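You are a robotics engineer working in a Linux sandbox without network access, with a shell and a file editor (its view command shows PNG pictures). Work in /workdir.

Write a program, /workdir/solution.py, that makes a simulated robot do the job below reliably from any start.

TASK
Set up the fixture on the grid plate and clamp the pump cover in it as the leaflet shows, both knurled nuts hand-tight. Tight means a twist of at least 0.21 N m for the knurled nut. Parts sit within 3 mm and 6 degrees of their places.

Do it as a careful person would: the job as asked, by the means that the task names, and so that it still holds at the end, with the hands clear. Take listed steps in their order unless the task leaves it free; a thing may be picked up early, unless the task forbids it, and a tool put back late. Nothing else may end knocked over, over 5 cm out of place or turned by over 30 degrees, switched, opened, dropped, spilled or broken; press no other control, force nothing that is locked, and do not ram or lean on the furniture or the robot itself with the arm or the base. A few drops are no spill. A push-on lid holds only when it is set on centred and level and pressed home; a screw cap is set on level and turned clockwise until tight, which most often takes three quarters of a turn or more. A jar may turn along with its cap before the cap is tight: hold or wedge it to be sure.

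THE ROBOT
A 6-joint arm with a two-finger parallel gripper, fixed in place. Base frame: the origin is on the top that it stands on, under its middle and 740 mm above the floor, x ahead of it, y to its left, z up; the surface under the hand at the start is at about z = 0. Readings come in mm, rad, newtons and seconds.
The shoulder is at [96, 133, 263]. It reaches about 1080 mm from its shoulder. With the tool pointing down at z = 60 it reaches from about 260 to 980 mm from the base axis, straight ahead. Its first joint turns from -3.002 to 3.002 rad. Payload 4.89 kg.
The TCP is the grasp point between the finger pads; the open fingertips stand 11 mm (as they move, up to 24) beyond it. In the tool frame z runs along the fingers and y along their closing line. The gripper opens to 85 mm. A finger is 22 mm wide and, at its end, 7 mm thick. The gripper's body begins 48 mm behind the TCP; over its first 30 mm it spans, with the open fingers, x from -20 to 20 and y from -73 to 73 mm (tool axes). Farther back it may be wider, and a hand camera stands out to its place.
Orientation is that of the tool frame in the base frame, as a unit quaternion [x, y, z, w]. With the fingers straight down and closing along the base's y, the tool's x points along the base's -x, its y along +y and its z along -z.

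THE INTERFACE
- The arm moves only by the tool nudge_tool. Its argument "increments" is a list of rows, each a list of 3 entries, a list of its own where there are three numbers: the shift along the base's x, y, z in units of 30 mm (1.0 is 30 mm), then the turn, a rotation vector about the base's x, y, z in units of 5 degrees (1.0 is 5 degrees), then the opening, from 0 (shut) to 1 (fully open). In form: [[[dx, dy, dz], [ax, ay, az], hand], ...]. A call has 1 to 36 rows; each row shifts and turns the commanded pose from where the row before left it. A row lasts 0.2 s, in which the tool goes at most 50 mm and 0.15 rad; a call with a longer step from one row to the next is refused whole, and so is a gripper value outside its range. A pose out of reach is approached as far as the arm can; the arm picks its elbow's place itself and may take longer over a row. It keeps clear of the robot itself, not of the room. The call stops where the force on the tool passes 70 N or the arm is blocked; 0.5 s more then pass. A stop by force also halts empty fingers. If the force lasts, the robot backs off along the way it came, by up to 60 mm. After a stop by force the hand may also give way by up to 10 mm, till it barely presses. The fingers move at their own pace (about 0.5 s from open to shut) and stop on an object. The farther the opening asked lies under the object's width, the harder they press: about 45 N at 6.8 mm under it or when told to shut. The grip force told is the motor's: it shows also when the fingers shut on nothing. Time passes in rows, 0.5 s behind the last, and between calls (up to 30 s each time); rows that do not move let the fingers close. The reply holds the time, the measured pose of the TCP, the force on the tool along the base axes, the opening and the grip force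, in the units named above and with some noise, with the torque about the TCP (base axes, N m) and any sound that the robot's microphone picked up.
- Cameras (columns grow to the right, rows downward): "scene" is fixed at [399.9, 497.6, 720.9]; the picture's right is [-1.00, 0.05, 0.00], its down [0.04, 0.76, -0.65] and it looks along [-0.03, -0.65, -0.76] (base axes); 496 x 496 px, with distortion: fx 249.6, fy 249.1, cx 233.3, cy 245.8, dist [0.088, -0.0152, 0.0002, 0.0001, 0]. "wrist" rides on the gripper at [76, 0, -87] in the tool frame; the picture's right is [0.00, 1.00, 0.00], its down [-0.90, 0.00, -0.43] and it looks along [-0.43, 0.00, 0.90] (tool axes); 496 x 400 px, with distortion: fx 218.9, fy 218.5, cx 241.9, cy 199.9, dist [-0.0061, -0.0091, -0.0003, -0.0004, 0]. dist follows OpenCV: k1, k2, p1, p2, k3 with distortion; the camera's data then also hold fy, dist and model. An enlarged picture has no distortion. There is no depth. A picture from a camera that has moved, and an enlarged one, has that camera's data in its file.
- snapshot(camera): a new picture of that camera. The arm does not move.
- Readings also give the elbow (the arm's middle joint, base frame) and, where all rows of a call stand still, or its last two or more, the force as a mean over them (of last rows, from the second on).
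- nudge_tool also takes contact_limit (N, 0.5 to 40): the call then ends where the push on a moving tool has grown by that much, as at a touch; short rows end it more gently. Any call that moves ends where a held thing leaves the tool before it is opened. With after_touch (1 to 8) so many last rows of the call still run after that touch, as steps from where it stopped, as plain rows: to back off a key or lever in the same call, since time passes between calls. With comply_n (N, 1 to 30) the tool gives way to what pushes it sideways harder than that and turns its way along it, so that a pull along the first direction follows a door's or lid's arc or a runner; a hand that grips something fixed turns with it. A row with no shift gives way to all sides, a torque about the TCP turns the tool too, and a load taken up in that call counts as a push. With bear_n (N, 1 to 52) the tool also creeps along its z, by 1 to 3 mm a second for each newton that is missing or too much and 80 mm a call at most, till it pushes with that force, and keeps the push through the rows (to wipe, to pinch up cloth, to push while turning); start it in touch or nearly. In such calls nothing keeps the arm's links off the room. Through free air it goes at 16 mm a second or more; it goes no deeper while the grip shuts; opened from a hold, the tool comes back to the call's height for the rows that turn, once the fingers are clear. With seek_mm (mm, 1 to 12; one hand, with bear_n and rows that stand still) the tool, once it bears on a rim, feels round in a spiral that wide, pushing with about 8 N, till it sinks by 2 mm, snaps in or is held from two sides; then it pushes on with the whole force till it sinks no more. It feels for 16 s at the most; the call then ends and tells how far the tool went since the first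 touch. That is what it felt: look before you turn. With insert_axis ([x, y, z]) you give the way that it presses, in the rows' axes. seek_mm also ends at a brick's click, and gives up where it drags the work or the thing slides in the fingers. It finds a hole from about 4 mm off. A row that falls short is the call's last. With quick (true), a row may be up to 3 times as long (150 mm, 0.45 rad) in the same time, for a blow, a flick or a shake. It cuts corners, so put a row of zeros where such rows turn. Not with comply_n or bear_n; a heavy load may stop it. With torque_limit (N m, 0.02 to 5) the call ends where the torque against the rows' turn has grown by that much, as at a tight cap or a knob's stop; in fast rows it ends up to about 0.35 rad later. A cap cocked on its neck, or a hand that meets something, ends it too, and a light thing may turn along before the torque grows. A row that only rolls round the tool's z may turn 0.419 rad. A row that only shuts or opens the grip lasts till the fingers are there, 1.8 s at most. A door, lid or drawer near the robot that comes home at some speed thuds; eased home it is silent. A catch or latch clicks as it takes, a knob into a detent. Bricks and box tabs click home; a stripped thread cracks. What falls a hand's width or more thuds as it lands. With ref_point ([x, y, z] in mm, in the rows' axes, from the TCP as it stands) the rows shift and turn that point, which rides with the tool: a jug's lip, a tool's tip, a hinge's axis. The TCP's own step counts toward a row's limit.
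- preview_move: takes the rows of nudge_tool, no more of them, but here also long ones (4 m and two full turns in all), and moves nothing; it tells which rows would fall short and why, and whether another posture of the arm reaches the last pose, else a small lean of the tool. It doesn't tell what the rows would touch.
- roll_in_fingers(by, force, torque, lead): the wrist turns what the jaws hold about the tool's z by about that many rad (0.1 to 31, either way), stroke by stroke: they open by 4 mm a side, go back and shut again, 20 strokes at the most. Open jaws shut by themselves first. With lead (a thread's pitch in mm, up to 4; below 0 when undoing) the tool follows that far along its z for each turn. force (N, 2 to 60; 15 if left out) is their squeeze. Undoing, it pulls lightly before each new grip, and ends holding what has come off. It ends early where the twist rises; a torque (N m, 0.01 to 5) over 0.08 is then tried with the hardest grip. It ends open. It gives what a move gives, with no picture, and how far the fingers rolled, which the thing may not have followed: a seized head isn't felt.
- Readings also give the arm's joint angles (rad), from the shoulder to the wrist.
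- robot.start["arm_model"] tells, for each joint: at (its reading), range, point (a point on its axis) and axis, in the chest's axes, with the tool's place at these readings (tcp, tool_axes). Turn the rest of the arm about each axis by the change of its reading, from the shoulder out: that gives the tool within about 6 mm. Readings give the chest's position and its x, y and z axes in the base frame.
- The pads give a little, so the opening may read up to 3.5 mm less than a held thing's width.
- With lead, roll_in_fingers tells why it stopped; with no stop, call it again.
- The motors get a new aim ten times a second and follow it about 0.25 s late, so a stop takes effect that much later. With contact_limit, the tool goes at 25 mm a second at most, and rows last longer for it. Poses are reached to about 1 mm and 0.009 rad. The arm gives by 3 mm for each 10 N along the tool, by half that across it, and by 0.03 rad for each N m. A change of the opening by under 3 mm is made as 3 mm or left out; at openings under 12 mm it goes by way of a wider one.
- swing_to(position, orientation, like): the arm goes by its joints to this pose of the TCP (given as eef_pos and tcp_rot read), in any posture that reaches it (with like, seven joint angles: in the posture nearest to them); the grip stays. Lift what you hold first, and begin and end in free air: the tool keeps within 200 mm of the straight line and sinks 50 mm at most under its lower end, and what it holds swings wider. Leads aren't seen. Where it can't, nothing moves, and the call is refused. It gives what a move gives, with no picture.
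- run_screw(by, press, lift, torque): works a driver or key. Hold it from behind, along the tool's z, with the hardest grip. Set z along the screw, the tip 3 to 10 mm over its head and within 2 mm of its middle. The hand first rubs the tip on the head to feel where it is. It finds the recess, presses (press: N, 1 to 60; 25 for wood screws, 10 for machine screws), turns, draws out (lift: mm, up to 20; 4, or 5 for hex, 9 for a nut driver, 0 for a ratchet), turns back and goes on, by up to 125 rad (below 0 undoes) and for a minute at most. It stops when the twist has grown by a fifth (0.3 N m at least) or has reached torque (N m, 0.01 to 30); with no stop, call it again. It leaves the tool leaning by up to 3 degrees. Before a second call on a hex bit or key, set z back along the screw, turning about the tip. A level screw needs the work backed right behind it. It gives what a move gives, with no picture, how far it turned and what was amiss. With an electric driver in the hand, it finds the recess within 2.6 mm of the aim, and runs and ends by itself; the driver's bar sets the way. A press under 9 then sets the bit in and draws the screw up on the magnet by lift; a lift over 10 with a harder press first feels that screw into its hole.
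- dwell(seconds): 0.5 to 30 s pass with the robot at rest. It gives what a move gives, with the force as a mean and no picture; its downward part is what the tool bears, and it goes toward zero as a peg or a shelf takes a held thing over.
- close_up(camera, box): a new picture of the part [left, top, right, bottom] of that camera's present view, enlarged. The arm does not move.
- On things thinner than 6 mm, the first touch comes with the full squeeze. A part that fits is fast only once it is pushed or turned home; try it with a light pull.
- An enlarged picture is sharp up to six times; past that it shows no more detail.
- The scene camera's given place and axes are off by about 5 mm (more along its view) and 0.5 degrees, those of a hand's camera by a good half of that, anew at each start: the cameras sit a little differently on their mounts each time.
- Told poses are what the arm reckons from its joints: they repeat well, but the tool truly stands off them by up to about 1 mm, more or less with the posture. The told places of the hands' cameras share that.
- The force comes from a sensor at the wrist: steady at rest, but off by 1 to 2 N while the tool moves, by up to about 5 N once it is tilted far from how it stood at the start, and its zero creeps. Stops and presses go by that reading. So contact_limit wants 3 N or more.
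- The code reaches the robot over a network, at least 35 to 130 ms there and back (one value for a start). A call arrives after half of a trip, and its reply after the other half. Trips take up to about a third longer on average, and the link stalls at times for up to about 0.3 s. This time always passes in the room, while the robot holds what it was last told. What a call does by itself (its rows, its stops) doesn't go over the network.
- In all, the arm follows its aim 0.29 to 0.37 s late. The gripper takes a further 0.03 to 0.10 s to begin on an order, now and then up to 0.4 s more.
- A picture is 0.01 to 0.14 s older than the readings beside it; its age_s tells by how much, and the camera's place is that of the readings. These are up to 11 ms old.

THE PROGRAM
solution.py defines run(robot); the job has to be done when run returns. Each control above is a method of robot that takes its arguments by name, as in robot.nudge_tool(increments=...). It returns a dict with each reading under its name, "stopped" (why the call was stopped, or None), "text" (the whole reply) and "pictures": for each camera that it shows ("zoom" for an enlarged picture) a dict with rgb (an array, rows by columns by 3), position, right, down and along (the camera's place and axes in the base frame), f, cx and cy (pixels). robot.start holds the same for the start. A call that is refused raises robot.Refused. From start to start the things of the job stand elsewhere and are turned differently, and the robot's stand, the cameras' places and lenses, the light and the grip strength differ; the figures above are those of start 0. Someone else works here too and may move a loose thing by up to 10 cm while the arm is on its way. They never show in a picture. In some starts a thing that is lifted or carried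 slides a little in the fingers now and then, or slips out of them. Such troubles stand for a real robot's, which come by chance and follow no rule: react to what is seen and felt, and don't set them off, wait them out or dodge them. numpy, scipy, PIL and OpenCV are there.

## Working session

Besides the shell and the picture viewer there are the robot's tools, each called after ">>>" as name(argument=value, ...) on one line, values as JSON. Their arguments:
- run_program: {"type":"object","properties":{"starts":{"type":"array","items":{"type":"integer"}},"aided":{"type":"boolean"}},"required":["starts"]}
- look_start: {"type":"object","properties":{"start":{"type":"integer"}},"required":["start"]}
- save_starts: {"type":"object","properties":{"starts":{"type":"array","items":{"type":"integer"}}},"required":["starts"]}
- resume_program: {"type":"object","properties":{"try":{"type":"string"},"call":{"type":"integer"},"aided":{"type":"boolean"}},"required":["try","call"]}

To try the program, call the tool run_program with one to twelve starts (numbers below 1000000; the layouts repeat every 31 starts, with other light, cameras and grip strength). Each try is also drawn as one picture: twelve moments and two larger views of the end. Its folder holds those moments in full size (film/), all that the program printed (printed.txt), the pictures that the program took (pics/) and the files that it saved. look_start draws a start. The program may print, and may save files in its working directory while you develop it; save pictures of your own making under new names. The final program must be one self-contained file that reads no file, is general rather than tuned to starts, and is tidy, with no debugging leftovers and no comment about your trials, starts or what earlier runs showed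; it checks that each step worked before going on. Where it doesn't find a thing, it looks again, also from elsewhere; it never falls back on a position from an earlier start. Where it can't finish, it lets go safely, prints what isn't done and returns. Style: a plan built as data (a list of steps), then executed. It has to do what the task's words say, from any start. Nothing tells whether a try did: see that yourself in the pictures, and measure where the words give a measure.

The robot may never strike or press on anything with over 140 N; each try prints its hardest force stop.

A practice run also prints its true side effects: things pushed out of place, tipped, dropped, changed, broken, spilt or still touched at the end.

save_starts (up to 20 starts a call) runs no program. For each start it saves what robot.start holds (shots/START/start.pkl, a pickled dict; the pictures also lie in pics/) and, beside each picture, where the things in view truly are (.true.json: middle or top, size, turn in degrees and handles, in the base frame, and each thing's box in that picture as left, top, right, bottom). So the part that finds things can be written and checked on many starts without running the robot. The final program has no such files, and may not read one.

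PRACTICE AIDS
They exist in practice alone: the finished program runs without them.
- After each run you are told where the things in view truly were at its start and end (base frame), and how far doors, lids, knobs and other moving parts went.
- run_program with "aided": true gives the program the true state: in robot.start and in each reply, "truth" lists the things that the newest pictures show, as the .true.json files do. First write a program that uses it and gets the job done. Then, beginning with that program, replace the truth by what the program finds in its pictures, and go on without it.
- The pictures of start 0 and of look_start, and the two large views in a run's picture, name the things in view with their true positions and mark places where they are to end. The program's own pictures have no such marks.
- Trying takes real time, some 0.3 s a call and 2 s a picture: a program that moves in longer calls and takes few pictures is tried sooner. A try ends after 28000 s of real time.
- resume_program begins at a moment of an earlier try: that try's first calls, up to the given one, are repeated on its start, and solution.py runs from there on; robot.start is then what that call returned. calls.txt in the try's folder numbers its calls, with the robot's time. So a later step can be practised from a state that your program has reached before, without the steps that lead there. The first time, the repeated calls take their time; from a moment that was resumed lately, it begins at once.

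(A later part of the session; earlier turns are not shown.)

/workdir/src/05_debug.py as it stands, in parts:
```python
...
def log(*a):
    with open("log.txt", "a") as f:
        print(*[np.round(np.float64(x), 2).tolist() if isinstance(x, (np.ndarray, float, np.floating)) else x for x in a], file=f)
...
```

```bash
cd /workdir; cat > dev/odd.py <<'E'
import sys,re,ast
for d in sys.argv[1:]:
    print('#',d); step=''
    for l in open(d+'/log.txt'):
        l=l.rstrip(); show=False
        if l.startswith('====='): step=l.split("'")[3]; continue
        if l.startswith(('LOST','FAILED','label','calibrated','unreach')): show=True
        elif l.startswith('grasp'):
            n=[float(x) for x in l.split()[-3:]]; show=n[1]<8 or abs(n[2])>10 or n[0]<0
        elif l.startswith('locate'):
            show=float(l.split('[')[0].split()[-1])<.65 or max(map(abs,ast.literal_eval(l[l.index('['):])))>2.2
        elif l.startswith('in hand'):
            a,b=re.findall(r'\[[^\]]*\]',l); show=max(map(abs,ast.literal_eval(a)+ast.literal_eval(b)))>1.8 or float(l.split()[3])<.6
        elif l.startswith('depth'): show=abs(ast.literal_eval(l[6:])[2])>1.2 and 'nut' not in step
        elif l.startswith('      '): show='stopped' in l and 'as was asked' not in l or "['" in l and 'mean force' not in l
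        elif l.startswith('   view'): show=prev
        prev=show
        if show: print(step,'|',l[:330])
E
python3 dev/odd.py runs/010_*
```

```text
# runs/010_start1
 | calibrated [349.67, -400.28, 21.86, 0.0, 0.0, 90.0] 0.99 [-0.81, 0.63, 2.46, 0.13, -0.11, -0.06]
 | label [0.32, 21.15]
pump cover | grasp pump cover 3.97 23.43 16.0
heel post | grasp heel post 0.47 0.9 0.0
heel post | in hand 0.48 0.63 [2.82, -0.42, 2.17] [-0.06, 0.44, 0.0]
heel post |    view 35 truth [427.0, -388.0, 38.0] -13.0 1 est-truth [-2.3, -0.48, 3.74] tilt 0.46
heel post | in hand 0.48 0.8 [-2.68, -0.43, 3.01] [0.62, 0.04, -0.0]
heel post |    view 36 truth [351.0, -523.0, 52.0] -108.0 1 est-truth [-0.72, -0.47, 0.16] tilt 0.43
knurled nut | locate knurled nut 0.47 0.42 [-3.6, -4.56, 0.13]
knurled nut |    view 61 truth [350.0, -480.0, 84.0] 130.0 0 est-truth [-3.94, -4.84, -7.01] tilt 0.0
knurled nut | locate knurled nut 0.48 0.45 [-3.4, -4.95, 0.32]
knurled nut |    view 65 truth [350.0, -320.0, 84.0] 149.0 0 est-truth [-3.73, -5.23, -6.82] tilt 0.0
# runs/010_start2
 | calibrated [600.81, -176.57, 21.66, 0.0, 0.0, 135.0] 0.99 [-0.98, 0.42, -4.48, 0.03, 0.19, 0.03]
 | label [0.52, 23.64]
 | unreachable -250 -150
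rest pad | locate rest pad 0.04 0.06 [2.43, -6.16, -0.0]
rest pad |    view 17 truth [659.0, -379.0, 16.0] -95.0 115 est-truth [31.43, -60.16, -2.34] tilt 0.0
rest pad | locate rest pad 0.32 0.38 [-2.9, 4.82, -0.07]
rest pad |    view 19 truth [671.0, -404.0, 14.0] -78.0 180 est-truth [-2.9, 4.82, -0.41] tilt 0.0
rest pad | locate rest pad 0.32 0.38 [-3.11, 4.81, -0.08]
rest pad |    view 21 truth [671.0, -404.0, 14.0] -78.0 180 est-truth [-3.11, 4.81, -0.41] tilt 0.0
rest pad | locate rest pad 0.32 0.37 [-2.74, 4.98, -0.07]
rest pad |    view 23 truth [671.0, -404.0, 14.0] -78.0 180 est-truth [-2.74, 4.98, -0.41] tilt 0.0
rest pad | locate rest pad 0.32 0.38 [-2.9, 4.66, -0.04]
rest pad |    view 25 truth [671.0, -404.0, 14.0] -78.0 180 est-truth [-2.9, 4.66, -0.38] tilt 0.0
rest pad | locate rest pad 0.31 0.38 [-2.96, 5.3, -0.08]
rest pad |    view 27 truth [671.0, -404.0, 14.0] -78.0 180 est-truth [-2.96, 5.3, -0.42] tilt 0.0
rest pad | locate rest pad 0.32 0.38 [-3.06, 4.96, -0.08]
rest pad |    view 29 truth [671.0, -404.0, 14.0] -78.0 180 est-truth [-3.06, 4.96, -0.42] tilt 0.0
rest pad | locate rest pad 0.31 0.36 [-2.91, 5.02, -0.08]
rest pad |    view 31 truth [671.0, -404.0, 14.0] -78.0 180 est-truth [-2.91, 5.02, -0.42] tilt 0.0
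rest pad | locate rest pad 0.31 0.38 [-3.08, 5.18, -0.04]
rest pad |    view 33 truth [671.0, -404.0, 14.0] -78.0 180 est-truth [-3.08, 5.18, -0.38] tilt 0.0
rest pad | locate rest pad 0.32 0.37 [-2.95, 5.06, -0.09]
rest pad |    view 35 truth [671.0, -404.0, 14.0] -78.0 180 est-truth [-2.95, 5.06, -0.42] tilt 0.0
rest pad | locate rest pad 0.32 0.37 [-2.77, 4.75, -0.07]
rest pad |    view 37 truth [671.0, -404.0, 14.0] -78.0 180 est-truth [-2.77, 4.75, -0.41] tilt 0.0
rest pad | locate rest pad 0.31 0.38 [-2.78, 4.77, -0.06]
rest pad |    view 39 truth [671.0, -404.0, 14.0] -78.0 180 est-truth [-2.78, 4.77, -0.4] tilt 0.0
rest pad | locate rest pad 0.32 0.37 [-2.87, 4.89, -0.08]
rest pad |    view 41 truth [671.0, -404.0, 14.0] -78.0 180 est-truth [-2.87, 4.89, -0.42] tilt 0.0
rest pad | locate rest pad 0.34 0.39 [-2.85, 4.46, -0.08]
rest pad |    view 43 truth [671.0, -404.0, 14.0] -78.0 180 est-truth [-2.85, 4.46, -0.42] tilt 0.0
rest pad | locate rest pad 0.31 0.38 [-3.02, 4.99, -0.06]
rest pad |    view 45 truth [671.0, -404.0, 14.0] -78.0 180 est-truth [-3.02, 4.99, -0.39] tilt 0.0
rest pad | locate rest pad 0.32 0.39 [-3.08, 4.82, -0.07]
rest pad |    view 47 truth [671.0, -404.0, 14.0] -78.0 180 est-truth [-3.08, 4.82, -0.4] tilt 0.0
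rest pad | locate rest pad 0.31 0.36 [-2.98, 5.03, -0.06]
rest pad |    view 49 truth [671.0, -404.0, 14.0] -78.0 180 est-truth [-2.98, 5.03, -0.4] tilt 0.0
rest pad | locate rest pad 0.32 0.36 [-3.02, 4.56, -0.05]
rest pad |    view 51 truth [671.0, -404.0, 14.0] -78.0 180 est-truth [-3.02, 4.56, -0.39] tilt 0.0
rest pad | locate rest pad 0.31 0.33 [-3.04, 5.21, -0.09]
rest pad |    view 53 truth [671.0, -404.0, 14.0] -78.0 180 est-truth [-3.04, 5.21, -0.43] tilt 0.0
rest pad | locate rest pad 0.32 0.39 [-2.89, 5.19, -0.05]
rest pad |    view 55 truth [671.0, -404.0, 14.0] -78.0 180 est-truth [-2.89, 5.19, -0.39] tilt 0.0
rest pad | locate rest pad 0.31 0.39 [-2.69, 4.6, -0.07]
rest pad |    view 57 truth [671.0, -404.0, 14.0] -78.0 180 est-truth [-2.69, 4.6, -0.41] tilt 0.0
rest pad | locate rest pad 0.33 0.38 [-3.04, 4.93, -0.07]
rest pad |    view 59 truth [671.0, -404.0, 14.0] -78.0 180 est-truth [-3.04, 4.93, -0.41] tilt 0.0
rest pad | locate rest pad 0.31 0.37 [-3.03, 4.9, -0.08]
rest pad |    view 61 truth [671.0, -404.0, 14.0] -78.0 180 est-truth [-3.03, 4.9, -0.42] tilt 0.0
rest pad | locate rest pad 0.31 0.37 [-2.88, 4.77, -0.06]
rest pad |    view 63 truth [671.0, -404.0, 14.0] -78.0 180 est-truth [-2.88, 4.77, -0.4] tilt 0.0
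rest pad | locate rest pad 0.33 0.37 [-2.74, 4.83, -0.07]
rest pad |    view 65 truth [671.0, -404.0, 14.0] -78.0 180 est-truth [-2.74, 4.83, -0.41] tilt 0.0
rest pad | locate rest pad 0.32 0.38 [-3.05, 4.64, -0.07]
rest pad |    view 67 truth [671.0, -404.0, 14.0] -78.0 180 est-truth [-3.05, 4.64, -0.41] tilt 0.0
rest pad | locate rest pad 0.32 0.39 [-2.82, 5.05, -0.05]
rest pad |    view 69 truth [671.0, -404.0, 14.0] -78.0 180 est-truth [-2.82, 5.05, -0.39] tilt 0.0
rest pad | locate rest pad 0.33 0.39 [-2.79, 4.85, -0.1]
rest pad |    view 71 truth [671.0, -404.0, 14.0] -78.0 180 est-truth [-2.79, 4.85, -0.44] tilt 0.0
rest pad | locate rest pad 0.32 0.35 [-3.15, 5.12, -0.05]
rest pad |    view 73 truth [671.0, -404.0, 14.0] -78.0 180 est-truth [-3.15, 5.12, -0.39] tilt 0.0
rest pad | locate rest pad 0.32 0.35 [-3.11, 4.94, -0.06]
rest pad |    view 75 truth [671.0, -404.0, 14.0] -78.0 180 est-truth [-3.11, 4.94, -0.4] tilt 0.0
rest pad | locate rest pad 0.32 0.38 [-2.81, 4.9, -0.08]
rest pad |    view 77 truth [671.0, -404.0, 14.0] -78.0 180 est-truth [-2.81, 4.9, -0.42] tilt 0.0
rest pad | locate rest pad 0.31 0.38 [-2.95, 4.94, -0.05]
rest pad |    view 79 truth [671.0, -404.0, 14.0] -78.0 180 est-truth [-2.95, 4.94, -0.39] tilt 0.0
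rest pad | locate rest pad 0.33 0.38 [-2.86, 4.52, -0.08]
rest pad |    view 81 truth [671.0, -404.0, 14.0] -78.0 180 est-truth [-2.86, 4.52, -0.42] tilt 0.0
rest pad | locate rest pad 0.31 0.37 [-2.84, 4.91, -0.07]
rest pad |    view 83 truth [671.0, -404.0, 14.0] -78.0 180 est-truth [-2.84, 4.91, -0.41] tilt 0.0
rest pad | locate rest pad 0.33 0.39 [-2.84, 4.57, -0.09]
rest pad |    view 85 truth [671.0, -404.0, 14.0] -78.0 180 est-truth [-2.84, 4.57, -0.43] tilt 0.0
rest pad | locate rest pad 0.31 0.38 [-2.93, 4.78, -0.08]
rest pad |    view 87 truth [671.0, -404.0, 14.0] -78.0 180 est-truth [-2.93, 4.78, -0.42] tilt 0.0
rest pad | locate rest pad 0.32 0.36 [-2.98, 5.0, -0.08]
rest pad |    view 89 truth [671.0, -404.0, 14.0] -78.0 180 est-truth [-2.98, 5.0, -0.42] tilt 0.0
rest pad | locate rest pad 0.31 0.36 [-2.81, 4.89, -0.08]
rest pad |    view 91 truth [671.0, -404.0, 14.0] -78.0 180 est-truth [-2.81, 4.89, -0.42] tilt 0.0
rest pad | locate rest pad 0.33 0.38 [-3.03, 5.11, -0.06]
rest pad |    view 93 truth [671.0, -404.0, 14.0] -78.0 180 est-truth [-3.03, 5.11, -0.4] tilt 0.0
rest pad | locate rest pad 0.33 0.37 [-2.85, 4.68, -0.06]
rest pad |    view 95 truth [671.0, -404.0, 14.0] -78.0 180 est-truth [-2.85, 4.68, -0.4] tilt 0.0
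rest pad | locate rest pad 0.32 0.39 [-2.85, 4.61, -0.08]
rest pad |    view 97 truth [671.0, -404.0, 14.0] -78.0 180 est-truth [-2.85, 4.61, -0.41] tilt 0.0
rest pad | locate rest pad 0.31 0.38 [-2.84, 4.85, -0.07]
rest pad |    view 99 truth [671.0, -404.0, 14.0] -78.0 180 est-truth [-2.84, 4.85, -0.41] tilt 0.0
rest pad | locate rest pad 0.32 0.35 [-2.72, 4.86, -0.04]
rest pad |    view 101 truth [671.0, -404.0, 14.0] -78.0 180 est-truth [-2.72, 4.86, -0.38] tilt 0.0
rest pad | locate rest pad 0.32 0.37 [-2.83, 4.8, -0.05]
rest pad |    view 103 truth [671.0, -404.0, 14.0] -78.0 180 est-truth [-2.83, 4.8, -0.39] tilt 0.0
rest pad | locate rest pad 0.32 0.37 [-3.05, 4.72, -0.08]
rest pad |    view 105 truth [671.0, -404.0, 14.0] -78.0 180 est-truth [-3.05, 4.72, -0.42] tilt 0.0
rest pad | locate rest pad 0.32 0.36 [-3.15, 4.68, -0.05]
rest pad |    view 107 truth [671.0, -404.0, 14.0] -78.0 180 est-truth [-3.15, 4.68, -0.39] tilt 0.0
rest pad | locate rest pad 0.32 0.37 [-3.04, 4.92, -0.05]
rest pad |    view 109 truth [671.0, -404.0, 14.0] -78.0 180 est-truth [-3.04, 4.92, -0.39] tilt 0.0
rest pad | locate rest pad 0.32 0.36 [-2.98, 4.89, -0.07]
rest pad |    view 111 truth [671.0, -404.0, 14.0] -78.0 180 est-truth [-2.98, 4.89, -0.41] tilt 0.0
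rest pad | locate rest pad 0.33 0.38 [-3.12, 4.75, -0.08]
rest pad |    view 113 truth [671.0, -404.0, 14.0] -78.0 180 est-truth [-3.12, 4.75, -0.42] tilt 0.0
rest pad | locate rest pad 0.32 0.39 [-3.0, 4.92, -0.07]
rest pad |    view 115 truth [671.0, -404.0, 14.0] -78.0 180 est-truth [-3.0, 4.92, -0.41] tilt 0.0
rest pad | locate rest pad 0.33 0.38 [-2.94, 4.81, -0.08]
rest pad |    view 117 truth [671.0, -404.0, 14.0] -78.0 180 est-truth [-2.94, 4.81, -0.42] tilt 0.0
rest pad | locate rest pad 0.32 0.37 [-2.78, 4.59, -0.08]
rest pad |    view 119 truth [671.0, -404.0, 14.0] -78.0 180 est-truth [-2.78, 4.59, -0.42] tilt 0.0
rest pad | locate rest pad 0.31 0.36 [-2.79, 4.97, -0.06]
rest pad |    view 121 truth [671.0, -404.0, 14.0] -78.0 180 est-truth [-2.79, 4.97, -0.4] tilt 0.0
rest pad | locate rest pad 0.32 0.39 [-3.27, 4.61, -0.05]
rest pad |    view 123 truth [671.0, -404.0, 14.0] -78.0 180 est-truth [-3.27, 4.61, -0.39] tilt 0.0
rest pad | locate rest pad 0.32 0.37 [-2.93, 4.75, -0.05]
rest pad |    view 125 truth [671.0, -404.0, 14.0] -78.0 180 est-truth [-2.93, 4.75, -0.39] tilt 0.0
rest pad | locate rest pad 0.31 0.36 [-3.05, 5.08, -0.07]
rest pad |    view 127 truth [671.0, -404.0, 14.0] -78.0 180 est-truth [-3.05, 5.08, -0.41] tilt 0.0
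rest pad | locate rest pad 0.34 0.38 [-2.79, 4.67, -0.07]
rest pad |    view 129 truth [671.0, -404.0, 14.0] -78.0 180 est-truth [-2.79, 4.67, -0.41] tilt 0.0
rest pad | locate rest pad 0.31 0.36 [-2.92, 4.84, -0.09]
rest pad |    view 131 truth [671.0, -404.0, 14.0] -78.0 180 est-truth [-2.92, 4.84, -0.43] tilt 0.0
rest pad | locate rest pad 0.32 0.37 [-2.8, 5.04, -0.07]
rest pad |    view 133 truth [671.0, -404.0, 14.0] -78.0 180 est-truth [-2.8, 5.04, -0.4] tilt 0.0
rest pad | locate rest pad 0.32 0.38 [-2.96, 4.92, -0.06]
rest pad |    view 135 truth [671.0, -404.0, 14.0] -78.0 180 est-truth [-2.96, 4.92, -0.4] tilt 0.0
rest pad | locate rest pad 0.33 0.38 [-2.85, 4.89, -0.07]
rest pad |    view 137 truth [671.0, -404.0, 14.0] -78.0 180 est-truth [-2.85, 4.89, -0.41] tilt 0.0
rest pad | locate rest pad 0.33 0.38 [-2.84, 4.74, -0.08]
rest pad |    view 139 truth [671.0, -404.0, 14.0] -78.0 180 est-truth [-2.84, 4.74, -0.42] tilt 0.0
rest pad | locate rest pad 0.32 0.37 [-2.93, 4.75, -0.04]
rest pad |    view 141 truth [671.0, -404.0, 14.0] -78.0 180 est-truth [-2.93, 4.75, -0.38] tilt 0.0
rest pad | locate rest pad 0.32 0.38 [-2.88, 4.93, -0.07]
rest pad |    view 143 truth [671.0, -404.0, 14.0] -78.0 180 est-truth [-2.88, 4.93, -0.41] tilt 0.0
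rest pad | locate rest pad 0.33 0.4 [-2.85, 4.72, -0.07]
rest pad |    view 145 truth [671.0, -404.0, 14.0] -78.0 180 est-truth [-2.85, 4.72, -0.41] tilt 0.0
rest pad | locate rest pad 0.32 0.39 [-2.81, 4.79, -0.07]
rest pad |    view 147 truth [671.0, -404.0, 14.0] -78.0 180 est-truth [-2.81, 4.79, -0.41] tilt 0.0
rest pad | locate rest pad 0.31 0.37 [-2.89, 5.04, -0.07]
rest pad |    view 149 truth [671.0, -404.0, 14.0] -78.0 180 est-truth [-2.89, 5.04, -0.41] tilt 0.0
rest pad | locate rest pad 0.34 0.4 [-2.76, 4.88, -0.06]
rest pad |    view 151 truth [671.0, -404.0, 14.0] -78.0 180 est-truth [-2.76, 4.88, -0.4] tilt 0.0
rest pad | locate rest pad 0.32 0.35 [-2.87, 4.7, -0.04]
rest pad |    view 153 truth [671.0, -404.0, 14.0] -78.0 180 est-truth [-2.87, 4.7, -0.38] tilt 0.0
rest pad | locate rest pad 0.32 0.37 [-2.87, 5.02, -0.06]
rest pad |    view 155 truth [671.0, -404.0, 14.0] -78.0 180 est-truth [-2.87, 5.02, -0.4] tilt 0.0
rest pad | locate rest pad 0.33 0.36 [-2.67, 4.7, 0.01]
rest pad |    view 157 truth [671.0, -404.0, 14.0] -78.0 180 est-truth [-2.67, 4.7, -0.33] tilt 0.0
rest pad | locate rest pad 0.32 0.38 [-2.85, 4.67, -0.07]
rest pad |    view 159 truth [671.0, -404.0, 14.0] -78.0 180 est-truth [-2.85, 4.67, -0.41] tilt 0.0
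rest pad | locate rest pad 0.32 0.37 [-2.96, 4.67, -0.04]
rest pad |    view 161 truth [671.0, -404.0, 14.0] -78.0 180 est-truth [-2.96, 4.67, -0.38] tilt 0.0
rest pad | locate rest pad 0.32 0.39 [-2.69, 4.76, -0.05]
rest pad |    view 163 truth [671.0, -404.0, 14.0] -78.0 180 est-truth [-2.69, 4.76, -0.39] tilt 0.0
rest pad | locate rest pad 0.32 0.37 [-3.25, 5.01, -0.07]
rest pad |    view 165 truth [671.0, -404.0, 14.0] -78.0 180 est-truth [-3.25, 5.01, -0.41] tilt 0.0
rest pad | locate rest pad 0.32 0.36 [-2.9, 4.88, -0.07]
rest pad |    view 167 truth [671.0, -404.0, 14.0] -78.0 180 est-truth [-2.9, 4.88, -0.41] tilt 0.0
rest pad | locate rest pad 0.32 0.38 [-2.73, 4.53, -0.07]
rest pad |    view 169 truth [671.0, -404.0, 14.0] -78.0 180 est-truth [-2.73, 4.53, -0.41] tilt 0.0
rest pad | locate rest pad 0.31 0.37 [-2.7, 4.76, -0.07]
rest pad |    view 171 truth [671.0, -404.0, 14.0] -78.0 180 est-truth [-2.7, 4.76, -0.41] tilt 0.0
rest pad | locate rest pad 0.32 0.38 [-2.85, 4.68, -0.06]
rest pad |    view 173 truth [671.0, -404.0, 14.0] -78.0 180 est-truth [-2.85, 4.68, -0.4] tilt 0.0
rest pad | locate rest pad 0.31 0.38 [-2.98, 4.67, -0.05]
rest pad |    view 175 truth [671.0, -404.0, 14.0] -78.0 180 est-truth [-2.98, 4.67, -0.39] tilt 0.0
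rest pad | locate rest pad 0.32 0.36 [-2.91, 4.86, -0.1]
rest pad |    view 177 truth [671.0, -404.0, 14.0] -78.0 180 est-truth [-2.91, 4.86, -0.43] tilt 0.0
rest pad | locate rest pad 0.32 0.37 [-2.89, 5.02, -0.07]
rest pad |    view 179 truth [671.0, -404.0, 14.0] -78.0 180 est-truth [-2.89, 5.02, -0.41] tilt 0.0
rest pad | locate rest pad 0.32 0.37 [-3.16, 5.13, -0.04]
rest pad |    view 181 truth [671.0, -404.0, 14.0] -78.0 180 est-truth [-3.16, 5.13, -0.38] tilt 0.0
rest pad | locate rest pad 0.32 0.36 [-2.85, 4.99, -0.07]
rest pad |    view 183 truth [671.0, -404.0, 14.0] -78.0 180 est-truth [-2.85, 4.99, -0.41] tilt 0.0
rest pad | locate rest pad 0.32 0.36 [-3.09, 5.34, -0.07]
rest pad |    view 185 truth [671.0, -404.0, 14.0] -78.0 180 est-truth [-3.09, 5.34, -0.41] tilt 0.0
rest pad | locate rest pad 0.33 0.4 [-2.75, 4.8, -0.09]
rest pad |    view 187 truth [671.0, -404.0, 14.0] -78.0 180 est-truth [-2.75, 4.8, -0.43] tilt 0.0
rest pad | locate rest pad 0.32 0.37 [-2.82, 4.67, -0.07]
rest pad |    view 189 truth [671.0, -404.0, 14.0] -78.0 180 est-truth [-2.82, 4.67, -0.41] tilt 0.0
rest pad | locate rest pad 0.31 0.35 [-3.09, 4.9, -0.06]
rest pad |    view 191 truth [671.0, -404.0, 14.0] -78.0 180 est-truth [-3.09, 4.9, -0.4] tilt 0.0
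rest pad | locate rest pad 0.31 0.37 [-2.54, 4.67, -0.06]
< truncated lines 196-7682 >
...-0.17, -1.62, 0.74] tilt 0.0
rest pad | locate rest pad 0.25 0.29 [-2.85, -3.51, 0.04]
rest pad |    view 3773 truth [798.0, -197.0, 10.0] 36.0 90 est-truth [-2.85, -3.51, 0.8] tilt 0.0
rest pad | locate rest pad 0.27 0.3 [-2.75, -3.45, 0.03]
rest pad |    view 3775 truth [798.0, -197.0, 10.0] 36.0 90 est-truth [-2.75, -3.45, 0.79] tilt 0.0
rest pad | locate rest pad 0.28 0.31 [-0.44, -1.49, -0.02]
rest pad |    view 3777 truth [798.0, -197.0, 10.0] 36.0 90 est-truth [-0.44, -1.49, 0.74] tilt 0.0
rest pad | locate rest pad 0.26 0.31 [-0.49, -1.43, -0.09]
rest pad |    view 3779 truth [798.0, -197.0, 10.0] 36.0 90 est-truth [-0.49, -1.43, 0.67] tilt 0.0
rest pad | locate rest pad 0.26 0.31 [-0.3, -1.54, -0.1]
rest pad |    view 3781 truth [798.0, -197.0, 10.0] 36.0 90 est-truth [-0.3, -1.54, 0.66] tilt 0.0
rest pad | locate rest pad 0.25 0.3 [-0.36, -1.71, -0.1]
rest pad |    view 3783 truth [798.0, -197.0, 10.0] 36.0 90 est-truth [-0.36, -1.71, 0.66] tilt 0.0
rest pad | locate rest pad 0.25 0.28 [-0.23, -1.78, -0.08]
rest pad |    view 3785 truth [798.0, -197.0, 10.0] 36.0 90 est-truth [-0.23, -1.78, 0.68] tilt 0.0
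rest pad | locate rest pad 0.26 0.3 [-2.68, -3.53, -0.02]
rest pad |    view 3787 truth [798.0, -197.0, 10.0] 36.0 90 est-truth [-2.68, -3.53, 0.74] tilt 0.0
rest pad | locate rest pad 0.26 0.31 [-3.24, -3.22, 0.03]
rest pad |    view 3789 truth [798.0, -197.0, 10.0] 36.0 90 est-truth [-3.24, -3.22, 0.79] tilt 0.0
rest pad | locate rest pad 0.25 0.3 [-3.48, -2.93, 0.01]
rest pad |    view 3791 truth [798.0, -197.0, 10.0] 36.0 90 est-truth [-3.48, -2.93, 0.77] tilt 0.0
rest pad | locate rest pad 0.25 0.3 [-2.64, -3.37, 0.02]
rest pad |    view 3793 truth [798.0, -197.0, 10.0] 36.0 90 est-truth [-2.64, -3.37, 0.78] tilt 0.0
rest pad | locate rest pad 0.25 0.28 [-2.8, -3.33, 0.02]
rest pad |    view 3795 truth [798.0, -197.0, 10.0] 36.0 90 est-truth [-2.8, -3.33, 0.78] tilt 0.0
rest pad | locate rest pad 0.26 0.3 [-2.89, -3.53, 0.02]
rest pad |    view 3797 truth [798.0, -197.0, 10.0] 36.0 90 est-truth [-2.89, -3.53, 0.78] tilt 0.0
rest pad | locate rest pad 0.25 0.31 [-2.64, -3.38, 0.03]
rest pad |    view 3799 truth [798.0, -197.0, 10.0] 36.0 90 est-truth [-2.64, -3.38, 0.79] tilt 0.0
rest pad | locate rest pad 0.27 0.31 [-0.42, -1.54, -0.05]
rest pad |    view 3801 truth [798.0, -197.0, 10.0] 36.0 90 est-truth [-0.42, -1.54, 0.71] tilt 0.0
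rest pad | locate rest pad 0.25 0.3 [-0.49, -1.71, -0.08]
rest pad |    view 3803 truth [798.0, -197.0, 10.0] 36.0 90 est-truth [-0.49, -1.71, 0.68] tilt 0.0
rest pad | locate rest pad 0.27 0.31 [-0.64, -1.79, 0.01]
rest pad |    view 3805 truth [798.0, -197.0, 10.0] 36.0 90 est-truth [-0.64, -1.79, 0.77] tilt 0.0
rest pad | locate rest pad 0.26 0.31 [-0.6, -1.77, -0.05]
rest pad |    view 3807 truth [798.0, -197.0, 10.0] 36.0 90 est-truth [-0.6, -1.77, 0.71] tilt 0.0
rest pad | locate rest pad 0.27 0.31 [-0.31, -1.49, -0.09]
rest pad |    view 3809 truth [798.0, -197.0, 10.0] 36.0 90 est-truth [-0.31, -1.49, 0.67] tilt 0.0
rest pad | locate rest pad 0.26 0.29 [-0.65, -1.62, -0.04]
rest pad |    view 3811 truth [798.0, -197.0, 10.0] 36.0 90 est-truth [-0.65, -1.62, 0.73] tilt 0.0
rest pad | locate rest pad 0.25 0.31 [-2.79, -3.36, 0.06]
rest pad |    view 3813 truth [798.0, -197.0, 10.0] 36.0 90 est-truth [-2.79, -3.36, 0.82] tilt 0.0
rest pad | locate rest pad 0.26 0.31 [-2.93, -3.72, 0.04]
rest pad |    view 3815 truth [798.0, -197.0, 10.0] 36.0 90 est-truth [-2.93, -3.72, 0.8] tilt 0.0
rest pad | locate rest pad 0.26 0.31 [-0.24, -1.8, -0.12]
rest pad |    view 3817 truth [798.0, -197.0, 10.0] 36.0 90 est-truth [-0.24, -1.8, 0.64] tilt 0.0
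rest pad | locate rest pad 0.26 0.29 [-2.22, -3.69, -0.04]
rest pad |    view 3819 truth [798.0, -197.0, 10.0] 36.0 90 est-truth [-2.22, -3.69, 0.72] tilt 0.0
rest pad | locate rest pad 0.26 0.29 [-2.28, -3.52, -0.03]
rest pad |    view 3821 truth [798.0, -197.0, 10.0] 36.0 90 est-truth [-2.28, -3.52, 0.73] tilt 0.0
rest pad | locate rest pad 0.26 0.3 [-3.0, -3.65, 0.07]
rest pad |    view 3823 truth [798.0, -197.0, 10.0] 36.0 90 est-truth [-3.0, -3.65, 0.83] tilt 0.0
rest pad | locate rest pad 0.25 0.29 [-0.14, -1.74, -0.06]
rest pad |    view 3825 truth [798.0, -197.0, 10.0] 36.0 90 est-truth [-0.14, -1.74, 0.7] tilt 0.0
rest pad | locate rest pad 0.26 0.3 [-0.3, -1.7, -0.04]
rest pad |    view 3827 truth [798.0, -197.0, 10.0] 36.0 90 est-truth [-0.3, -1.7, 0.72] tilt 0.0
rest pad | locate rest pad 0.25 0.29 [-0.24, -1.65, -0.09]
rest pad |    view 3829 truth [798.0, -197.0, 10.0] 36.0 90 est-truth [-0.24, -1.65, 0.67] tilt 0.0
rest pad | locate rest pad 0.25 0.3 [-0.47, -1.93, 0.0]
rest pad |    view 3831 truth [798.0, -197.0, 10.0] 36.0 90 est-truth [-0.47, -1.93, 0.76] tilt 0.0
rest pad | locate rest pad 0.25 0.29 [-2.96, -3.45, 0.05]
rest pad |    view 3833 truth [798.0, -197.0, 10.0] 36.0 90 est-truth [-2.96, -3.45, 0.81] tilt 0.0
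rest pad | locate rest pad 0.25 0.31 [-0.73, -1.66, -0.03]
rest pad |    view 3835 truth [798.0, -197.0, 10.0] 36.0 90 est-truth [-0.73, -1.66, 0.73] tilt 0.0
rest pad | locate rest pad 0.26 0.3 [-3.08, -2.99, -0.03]
rest pad |    view 3837 truth [798.0, -197.0, 10.0] 36.0 90 est-truth [-3.08, -2.99, 0.73] tilt 0.0
rest pad | locate rest pad 0.26 0.29 [-0.34, -1.7, -0.05]
rest pad |    view 3839 truth [798.0, -197.0, 10.0] 36.0 90 est-truth [-0.34, -1.7, 0.71] tilt 0.0
rest pad | locate rest pad 0.26 0.3 [-0.34, -1.91, -0.05]
rest pad |    view 3841 truth [798.0, -197.0, 10.0] 36.0 90 est-truth [-0.34, -1.91, 0.71] tilt 0.0
rest pad | locate rest pad 0.26 0.3 [-2.88, -3.22, -0.02]
rest pad |    view 3843 truth [798.0, -197.0, 10.0] 36.0 90 est-truth [-2.88, -3.22, 0.74] tilt 0.0
rest pad | locate rest pad 0.25 0.3 [-0.16, -1.51, -0.04]
rest pad |    view 3845 truth [798.0, -197.0, 10.0] 36.0 90 est-truth [-0.16, -1.51, 0.72] tilt 0.0
rest pad | locate rest pad 0.26 0.3 [-2.69, -3.59, -0.0]
rest pad |    view 3847 truth [798.0, -197.0, 10.0] 36.0 90 est-truth [-2.69, -3.59, 0.76] tilt 0.0
rest pad | locate rest pad 0.26 0.3 [-0.42, -1.87, -0.11]
rest pad |    view 3849 truth [798.0, -197.0, 10.0] 36.0 90 est-truth [-0.42, -1.87, 0.65] tilt 0.0
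rest pad | locate rest pad 0.26 0.3 [-0.46, -1.71, -0.07]
rest pad |    view 3851 truth [798.0, -197.0, 10.0] 36.0 90 est-truth [-0.46, -1.71, 0.69] tilt 0.0
rest pad | locate rest pad 0.26 0.31 [-0.17, -1.6, -0.06]
rest pad |    view 3853 truth [798.0, -197.0, 10.0] 36.0 90 est-truth [-0.17, -1.6, 0.7] tilt 0.0
rest pad | locate rest pad 0.26 0.28 [-2.25, -3.6, -0.03]
rest pad |    view 3855 truth [798.0, -197.0, 10.0] 36.0 90 est-truth [-2.25, -3.6, 0.73] tilt 0.0
rest pad | locate rest pad 0.25 0.29 [-3.03, -3.1, -0.07]
rest pad |    view 3857 truth [798.0, -197.0, 10.0] 36.0 90 est-truth [-3.03, -3.1, 0.69] tilt 0.0
rest pad | locate rest pad 0.26 0.29 [-2.67, -3.51, 0.02]
rest pad |    view 3859 truth [798.0, -197.0, 10.0] 36.0 90 est-truth [-2.67, -3.51, 0.78] tilt 0.0
rest pad | locate rest pad 0.26 0.31 [-0.3, -1.52, -0.1]
rest pad |    view 3861 truth [798.0, -197.0, 10.0] 36.0 90 est-truth [-0.3, -1.52, 0.66] tilt 0.0
rest pad | locate rest pad 0.26 0.3 [-2.83, -3.45, 0.02]
rest pad |    view 3863 truth [798.0, -197.0, 10.0] 36.0 90 est-truth [-2.83, -3.45, 0.78] tilt 0.0
rest pad | locate rest pad 0.27 0.3 [-0.14, -1.66, -0.06]
rest pad |    view 3865 truth [798.0, -197.0, 10.0] 36.0 90 est-truth [-0.14, -1.66, 0.7] tilt 0.0
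rest pad | locate rest pad 0.25 0.29 [-2.73, -3.53, 0.02]
rest pad |    view 3867 truth [798.0, -197.0, 10.0] 36.0 90 est-truth [-2.73, -3.53, 0.78] tilt 0.0
rest pad | locate rest pad 0.26 0.29 [-0.28, -1.69, -0.06]
rest pad |    view 3869 truth [798.0, -197.0, 10.0] 36.0 90 est-truth [-0.28, -1.69, 0.7] tilt 0.0
rest pad | locate rest pad 0.25 0.29 [-0.44, -1.56, -0.04]
rest pad |    view 3871 truth [798.0, -197.0, 10.0] 36.0 90 est-truth [-0.44, -1.56, 0.72] tilt 0.0
rest pad | locate rest pad 0.26 0.31 [-0.31, -1.62, -0.05]
rest pad |    view 3873 truth [798.0, -197.0, 10.0] 36.0 90 est-truth [-0.31, -1.62, 0.71] tilt 0.0
rest pad | locate rest pad 0.25 0.28 [-2.63, -3.33, 0.01]
rest pad |    view 3875 truth [798.0, -197.0, 10.0] 36.0 90 est-truth [-2.63, -3.33, 0.77] tilt 0.0
rest pad | locate rest pad 0.27 0.3 [-0.26, -1.6, -0.05]
rest pad |    view 3877 truth [798.0, -197.0, 10.0] 36.0 90 est-truth [-0.26, -1.6, 0.71] tilt 0.0
rest pad | locate rest pad 0.25 0.3 [-0.74, -1.85, 0.12]
rest pad |    view 3879 truth [798.0, -197.0, 10.0] 36.0 90 est-truth [-0.74, -1.85, 0.88] tilt 0.0
rest pad | locate rest pad 0.26 0.3 [-0.19, -1.93, -0.06]
rest pad |    view 3881 truth [798.0, -197.0, 10.0] 36.0 90 est-truth [-0.19, -1.93, 0.7] tilt 0.0
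rest pad | locate rest pad 0.26 0.3 [-0.31, -1.5, -0.1]
rest pad |    view 3883 truth [798.0, -197.0, 10.0] 36.0 90 est-truth [-0.31, -1.5, 0.66] tilt 0.0
rest pad | locate rest pad 0.26 0.3 [-0.3, -1.73, -0.02]
rest pad |    view 3885 truth [798.0, -197.0, 10.0] 36.0 90 est-truth [-0.3, -1.73, 0.74] tilt 0.0
rest pad | locate rest pad 0.26 0.31 [-2.82, -3.5, 0.04]
rest pad |    view 3887 truth [798.0, -197.0, 10.0] 36.0 90 est-truth [-2.82, -3.5, 0.81] tilt 0.0
rest pad | locate rest pad 0.26 0.31 [-0.28, -1.64, -0.09]
rest pad |    view 3889 truth [798.0, -197.0, 10.0] 36.0 90 est-truth [-0.28, -1.64, 0.67] tilt 0.0
rest pad | locate rest pad 0.26 0.3 [-0.21, -1.39, -0.11]
rest pad |    view 3891 truth [798.0, -197.0, 10.0] 36.0 90 est-truth [-0.21, -1.39, 0.65] tilt 0.0
rest pad | locate rest pad 0.26 0.29 [-0.37, -1.64, -0.08]
rest pad |    view 3893 truth [798.0, -197.0, 10.0] 36.0 90 est-truth [-0.37, -1.64, 0.68] tilt 0.0
rest pad | locate rest pad 0.26 0.29 [-0.14, -1.44, -0.08]
rest pad |    view 3895 truth [798.0, -197.0, 10.0] 36.0 90 est-truth [-0.14, -1.44, 0.68] tilt 0.0
rest pad | locate rest pad 0.26 0.3 [-0.28, -1.78, -0.03]
rest pad |    view 3897 truth [798.0, -197.0, 10.0] 36.0 90 est-truth [-0.28, -1.78, 0.73] tilt 0.0
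rest pad | locate rest pad 0.26 0.29 [-2.39, -3.63, -0.03]
rest pad |    view 3899 truth [798.0, -197.0, 10.0] 36.0 90 est-truth [-2.39, -3.63, 0.73] tilt 0.0
rest pad | locate rest pad 0.25 0.29 [0.02, -1.69, -0.1]
rest pad |    view 3901 truth [798.0, -197.0, 10.0] 36.0 90 est-truth [0.02, -1.69, 0.66] tilt 0.0
rest pad | locate rest pad 0.26 0.3 [-3.02, -3.18, 0.09]
rest pad |    view 3903 truth [798.0, -197.0, 10.0] 36.0 90 est-truth [-3.02, -3.18, 0.85] tilt 0.0
rest pad | locate rest pad 0.26 0.3 [-0.07, -1.5, -0.05]
rest pad |    view 3905 truth [798.0, -197.0, 10.0] 36.0 90 est-truth [-0.07, -1.5, 0.71] tilt 0.0
rest pad | locate rest pad 0.27 0.31 [-0.45, -1.83, -0.07]
rest pad |    view 3907 truth [798.0, -197.0, 10.0] 36.0 90 est-truth [-0.45, -1.83, 0.69] tilt 0.0
rest pad | locate rest pad 0.27 0.3 [-2.68, -3.52, 0.03]
rest pad |    view 3909 truth [798.0, -197.0, 10.0] 36.0 90 est-truth [-2.68, -3.52, 0.8] tilt 0.0
rest pad | locate rest pad 0.26 0.29 [-2.81, -3.15, 0.06]
rest pad |    view 3911 truth [798.0, -197.0, 10.0] 36.0 90 est-truth [-2.81, -3.15, 0.83] tilt 0.0
rest pad | locate rest pad 0.27 0.31 [-0.49, -1.63, -0.02]
rest pad |    view 3913 truth [798.0, -197.0, 10.0] 36.0 90 est-truth [-0.49, -1.63, 0.74] tilt 0.0
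rest pad | locate rest pad 0.26 0.31 [-0.57, -1.9, -0.0]
rest pad |    view 3915 truth [798.0, -197.0, 10.0] 36.0 90 est-truth [-0.57, -1.9, 0.76] tilt 0.0
rest pad | locate rest pad 0.26 0.3 [-2.73, -3.65, 0.04]
rest pad |    view 3917 truth [798.0, -197.0, 10.0] 36.0 90 est-truth [-2.73, -3.65, 0.8] tilt 0.0
rest pad | locate rest pad 0.27 0.31 [-0.32, -1.37, -0.06]
rest pad |    view 3919 truth [798.0, -197.0, 10.0] 36.0 90 est-truth [-0.32, -1.37, 0.7] tilt 0.0
rest pad | locate rest pad 0.26 0.31 [-2.87, -3.24, -0.02]
rest pad |    view 3921 truth [798.0, -197.0, 10.0] 36.0 90 est-truth [-2.87, -3.24, 0.74] tilt 0.0
rest pad | locate rest pad 0.25 0.29 [-2.55, -3.48, 0.02]
rest pad |    view 3923 truth [798.0, -197.0, 10.0] 36.0 90 est-truth [-2.55, -3.48, 0.78] tilt 0.0
rest pad | locate rest pad 0.26 0.31 [-0.28, -1.59, -0.07]
rest pad |    view 3925 truth [798.0, -197.0, 10.0] 36.0 90 est-truth [-0.28, -1.59, 0.69] tilt 0.0
rest pad | locate rest pad 0.25 0.29 [-2.61, -3.56, -0.01]
rest pad |    view 3927 truth [798.0, -197.0, 10.0] 36.0 90 est-truth [-2.61, -3.56, 0.75] tilt 0.0
rest pad | locate rest pad 0.26 0.3 [-2.68, -3.67, -0.01]
rest pad |    view 3929 truth [798.0, -197.0, 10.0] 36.0 90 est-truth [-2.68, -3.67, 0.75] tilt 0.0
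rest pad | locate rest pad 0.27 0.31 [-0.26, -1.45, -0.01]
rest pad |    view 3931 truth [798.0, -197.0, 10.0] 36.0 90 est-truth [-0.26, -1.45, 0.75] tilt 0.0
rest pad | locate rest pad 0.25 0.3 [-0.59, -1.84, -0.01]
rest pad |    view 3933 truth [798.0, -197.0, 10.0] 36.0 90 est-truth [-0.59, -1.84, 0.75] tilt 0.0
rest pad | locate rest pad 0.25 0.29 [-3.01, -2.97, 0.01]
rest pad |    view 3935 truth [798.0, -197.0, 10.0] 36.0 90 est-truth [-3.01, -2.97, 0.77] tilt 0.0
rest pad | locate rest pad 0.26 0.31 [-0.18, -1.48, -0.11]
rest pad |    view 3937 truth [798.0, -197.0, 10.0] 36.0 90 est-truth [-0.18, -1.48, 0.65] tilt 0.0
rest pad | locate rest pad 0.26 0.31 [-0.32, -1.73, -0.04]
rest pad |    view 3939 truth [798.0, -197.0, 10.0] 36.0 90 est-truth [-0.32, -1.73, 0.72] tilt 0.0
rest pad | locate rest pad 0.25 0.29 [-2.75, -3.73, 0.02]
rest pad |    view 3941 truth [798.0, -197.0, 10.0] 36.0 90 est-truth [-2.75, -3.73, 0.78] tilt 0.0
rest pad | locate rest pad 0.26 0.31 [-0.7, -1.63, 0.02]
rest pad |    view 3943 truth [798.0, -197.0, 10.0] 36.0 90 est-truth [-0.7, -1.63, 0.78] tilt 0.0
rest pad | FAILED RecursionError('maximum recursion depth exceeded')
pump cover | in hand 0.56 0.87 [0.85, 0.49, -0.35] [-0.01, 0.17, 2.55]
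pump cover |    view 3954 truth [389.0, 60.0, 37.0] 60.0 0 est-truth [0.19, 0.89, -0.69] tilt 0.08
thick washer | depth [-0.42, 0.09, 12.59]
thick washer | depth [-2.41, -0.65, 5.79]
thick washer | depth [-0.22, 0.28, 13.79]
thick washer | depth [-1.89, 0.26, 9.09]
knurled nut | locate knurled nut 0.54 0.51 [0.16, -4.96, 0.32]
knurled nut |    view 3984 truth [693.0, -198.0, 84.0] 173.0 0 est-truth [0.19, -3.1, -7.92] tilt 0.0
knurled nut | locate knurled nut 0.57 0.5 [-1.28, -5.45, 0.3]
knurled nut |    view 3988 truth [580.0, -85.0, 84.0] 50.0 0 est-truth [-1.37, -3.44, -7.94] tilt 0.0
datum ball | grasp datum ball 3.21 29.47 16.0
datum ball | in hand 0.35 0.35 [1.03, -0.64, -0.55] [-0.11, -0.34, 0.0]
datum ball |    view 3990 truth [918.0, -467.0, 28.0] 71.0 1 est-truth [2.66, 2.57, 16.15] tilt 0.36
datum ball | in hand 0.37 0.4 [-1.61, -0.56, -0.65] [0.16, -0.53, -0.0]
datum ball |    view 3991 truth [583.0, -27.0, 47.0] -57.0 4 est-truth [0.61, 0.08, 14.25] tilt 0.69
datum ball | depth [1.06, 1.82, 21.08]
datum ball | depth [1.45, 1.7, 20.98]
datum ball | locate datum ball 0.25 0.28 [1.76, -1.82, -0.01]
datum ball |    view 3992 truth [525.0, 48.0, 9.0] 94.0 93 est-truth [56.68, -76.24, 22.74] tilt 0.0
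```

```bash
cd /workdir; df -h /workdir | tail -1; sed -i 's/        if show: print(step,.|.,l\[:330\])/        key=(step,l[:9]); cnt[key]=cnt.get(key,0)+show\n        if show and cnt[key]<=3: print(step,"|",l[:200])/; s/step=..$/step=""; cnt={}/' dev/odd.py; python3 dev/odd.py runs/010_start2 runs/010_start3 runs/010_start4 | grep -v -E 'calibrated|label|locate knurled' | head -70
```

```text
/dev/vda        252G  6.0G   76G   8% /
# runs/010_start2
 | unreachable -250 -150
rest pad | locate rest pad 0.04 0.06 [2.43, -6.16, -0.0]
rest pad |    view 17 truth [659.0, -379.0, 16.0] -95.0 115 est-truth [31.43, -60.16, -2.34] tilt 0.0
rest pad | locate rest pad 0.32 0.38 [-2.9, 4.82, -0.07]
rest pad |    view 19 truth [671.0, -404.0, 14.0] -78.0 180 est-truth [-2.9, 4.82, -0.41] tilt 0.0
rest pad | locate rest pad 0.32 0.38 [-3.11, 4.81, -0.08]
rest pad |    view 21 truth [671.0, -404.0, 14.0] -78.0 180 est-truth [-3.11, 4.81, -0.41] tilt 0.0
rest pad |    view 23 truth [671.0, -404.0, 14.0] -78.0 180 est-truth [-2.74, 4.98, -0.41] tilt 0.0
rest pad |    view 25 truth [671.0, -404.0, 14.0] -78.0 180 est-truth [-2.9, 4.66, -0.38] tilt 0.0
rest pad |    view 31 truth [671.0, -404.0, 14.0] -78.0 180 est-truth [-2.91, 5.02, -0.42] tilt 0.0
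rest pad |    view 33 truth [671.0, -404.0, 14.0] -78.0 180 est-truth [-3.08, 5.18, -0.38] tilt 0.0
rest pad |    view 35 truth [671.0, -404.0, 14.0] -78.0 180 est-truth [-2.95, 5.06, -0.42] tilt 0.0
rest pad |    view 41 truth [671.0, -404.0, 14.0] -78.0 180 est-truth [-2.87, 4.89, -0.42] tilt 0.0
rest pad |    view 43 truth [671.0, -404.0, 14.0] -78.0 180 est-truth [-2.85, 4.46, -0.42] tilt 0.0
rest pad |    view 45 truth [671.0, -404.0, 14.0] -78.0 180 est-truth [-3.02, 4.99, -0.39] tilt 0.0
rest pad |    view 51 truth [671.0, -404.0, 14.0] -78.0 180 est-truth [-3.02, 4.56, -0.39] tilt 0.0
rest pad |    view 53 truth [671.0, -404.0, 14.0] -78.0 180 est-truth [-3.04, 5.21, -0.43] tilt 0.0
rest pad |    view 55 truth [671.0, -404.0, 14.0] -78.0 180 est-truth [-2.89, 5.19, -0.39] tilt 0.0
rest pad |    view 61 truth [671.0, -404.0, 14.0] -78.0 180 est-truth [-3.03, 4.9, -0.42] tilt 0.0
rest pad |    view 63 truth [671.0, -404.0, 14.0] -78.0 180 est-truth [-2.88, 4.77, -0.4] tilt 0.0
rest pad |    view 65 truth [671.0, -404.0, 14.0] -78.0 180 est-truth [-2.74, 4.83, -0.41] tilt 0.0
rest pad |    view 71 truth [671.0, -404.0, 14.0] -78.0 180 est-truth [-2.79, 4.85, -0.44] tilt 0.0
rest pad |    view 73 truth [671.0, -404.0, 14.0] -78.0 180 est-truth [-3.15, 5.12, -0.39] tilt 0.0
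rest pad |    view 75 truth [671.0, -404.0, 14.0] -78.0 180 est-truth [-3.11, 4.94, -0.4] tilt 0.0
rest pad |    view 81 truth [671.0, -404.0, 14.0] -78.0 180 est-truth [-2.86, 4.52, -0.42] tilt 0.0
rest pad |    view 83 truth [671.0, -404.0, 14.0] -78.0 180 est-truth [-2.84, 4.91, -0.41] tilt 0.0
rest pad |    view 85 truth [671.0, -404.0, 14.0] -78.0 180 est-truth [-2.84, 4.57, -0.43] tilt 0.0
rest pad |    view 91 truth [671.0, -404.0, 14.0] -78.0 180 est-truth [-2.81, 4.89, -0.42] tilt 0.0
rest pad |    view 93 truth [671.0, -404.0, 14.0] -78.0 180 est-truth [-3.03, 5.11, -0.4] tilt 0.0
rest pad |    view 95 truth [671.0, -404.0, 14.0] -78.0 180 est-truth [-2.85, 4.68, -0.4] tilt 0.0
rest pad |    view 101 truth [671.0, -404.0, 14.0] -78.0 180 est-truth [-2.72, 4.86, -0.38] tilt 0.0
rest pad | in hand 0.31 0.35 [-1.3, 1.78, -0.52] [-0.07, -0.11, -0.0]
rest pad | in hand 0.27 0.33 [-0.16, 0.08, 0.17] [0.0, 0.57, 0.0]
rest pad | LOST 216 [{'name': 'rest pad', 'centre': [601.0, -233.0, 22.0], 'size': [20.0, 20.0, 28.0], 'yaw': 1.0, 'tilt': 0, 'foot_top_z': [8.0, 36.0]}, {'name': 'rest pad', 'centre': [604.0, -124.0, 36.0], 'si
locating pin | FAILED Trouble("a pose is out of the arm's reach")
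locating pin | FAILED Trouble("a pose is out of the arm's reach")
pump cover | grasp pump cover -0.03 64.13 24.0
pump cover | depth [-1.18, -0.14, 8.1]
pump cover | depth [0.19, -0.33, 8.33]
pump cover | locate pump cover 0.18 0.24 [-3.02, 5.43, -0.04]
pump cover |    view 220 truth [582.0, -180.0, 57.0] 131.0 16 est-truth [15.79, 8.87, -4.38] tilt 0.0
heel post | grasp heel post 3.93 16.87 16.0
clamp strap | depth [-0.7, 0.28, -1.95]
clamp strap | depth [-0.71, 0.2, -3.86]
clamp strap | locate clamp strap 0.16 0.2 [7.0, 1.29, 0.01]
clamp strap |    view 232 truth [663.0, -237.0, 67.0] -31.0 6 est-truth [5.62, 0.92, -11.33] tilt 0.0
clamp strap | depth [0.09, 0.07, 4.2]
clamp strap | depth [0.15, 0.07, 4.0]
thick washer | depth [-0.35, -0.95, 7.8]
thick washer | depth [-0.31, -0.87, 7.5]
thick washer | locate thick washer 0.42 0.6 [6.21, -3.77, 0.11]
thick washer |    view 240 truth [658.0, -234.0, 76.0] 120.0 9 est-truth [5.59, -2.9, -11.23] tilt 0.0
thick washer | depth [-0.65, -0.6, 3.35]
thick washer | locate thick washer 0.52 0.57 [2.22, -2.02, 0.2]
thick washer |    view 244 truth [544.0, -120.0, 69.0] 125.0 5 est-truth [2.45, -2.02, -4.14] tilt 0.0
knurled nut |    view 248 truth [658.0, -233.0, 84.0] -150.0 0 est-truth [-0.28, -4.87, -7.09] tilt 0.0
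knurled nut |    view 252 truth [544.0, -120.0, 84.0] 30.0 0 est-truth [-4.3, -1.49, -7.1] tilt 0.0
# runs/010_start3
pump cover | grasp pump cover 3.98 83.27 16.0
knurled nut |    view 61 truth [622.0, -198.0, 84.0] 101.0 0 est-truth [1.8, -5.39, -7.09] tilt 0.0
knurled nut |    view 65 truth [509.0, -85.0, 84.0] 65.0 0 est-truth [0.96, -5.33, -6.95] tilt 0.0
# runs/010_start4
 | unreachable -250 -150
rest pad |       nudge_tool {} 65.6 [575.8, -219.3, 60.3] [0.3, -0.3, 0.4] 0.0 stopped in row 2: the held thing left the tool; the commanded pose is now the measured one
rest pad | FAILED Trouble('the arm was stopped on its way')
locating pin | FAILED Trouble("a pose is out of the arm's reach")
pump cover |       nudge_tool {} 151.5 [602.2, -109.2, 75.7] [-3.4, -4.5, 8.6] 53.3 stopped in row 1: the force on the tool passed its limit at 70 N (the readings are from after the stop); the commanded pose is no
pump cover |       nudge_tool {} 152.4 [601.7, -108.3, 76.5] [2.4, 0.7, 5.6] 51.8 stopped in row 2: the force on the tool passed its limit at 70 N (the readings are from after the stop); the commanded pose is now 
pump cover | FAILED Trouble('the arm was stopped on its way')
```

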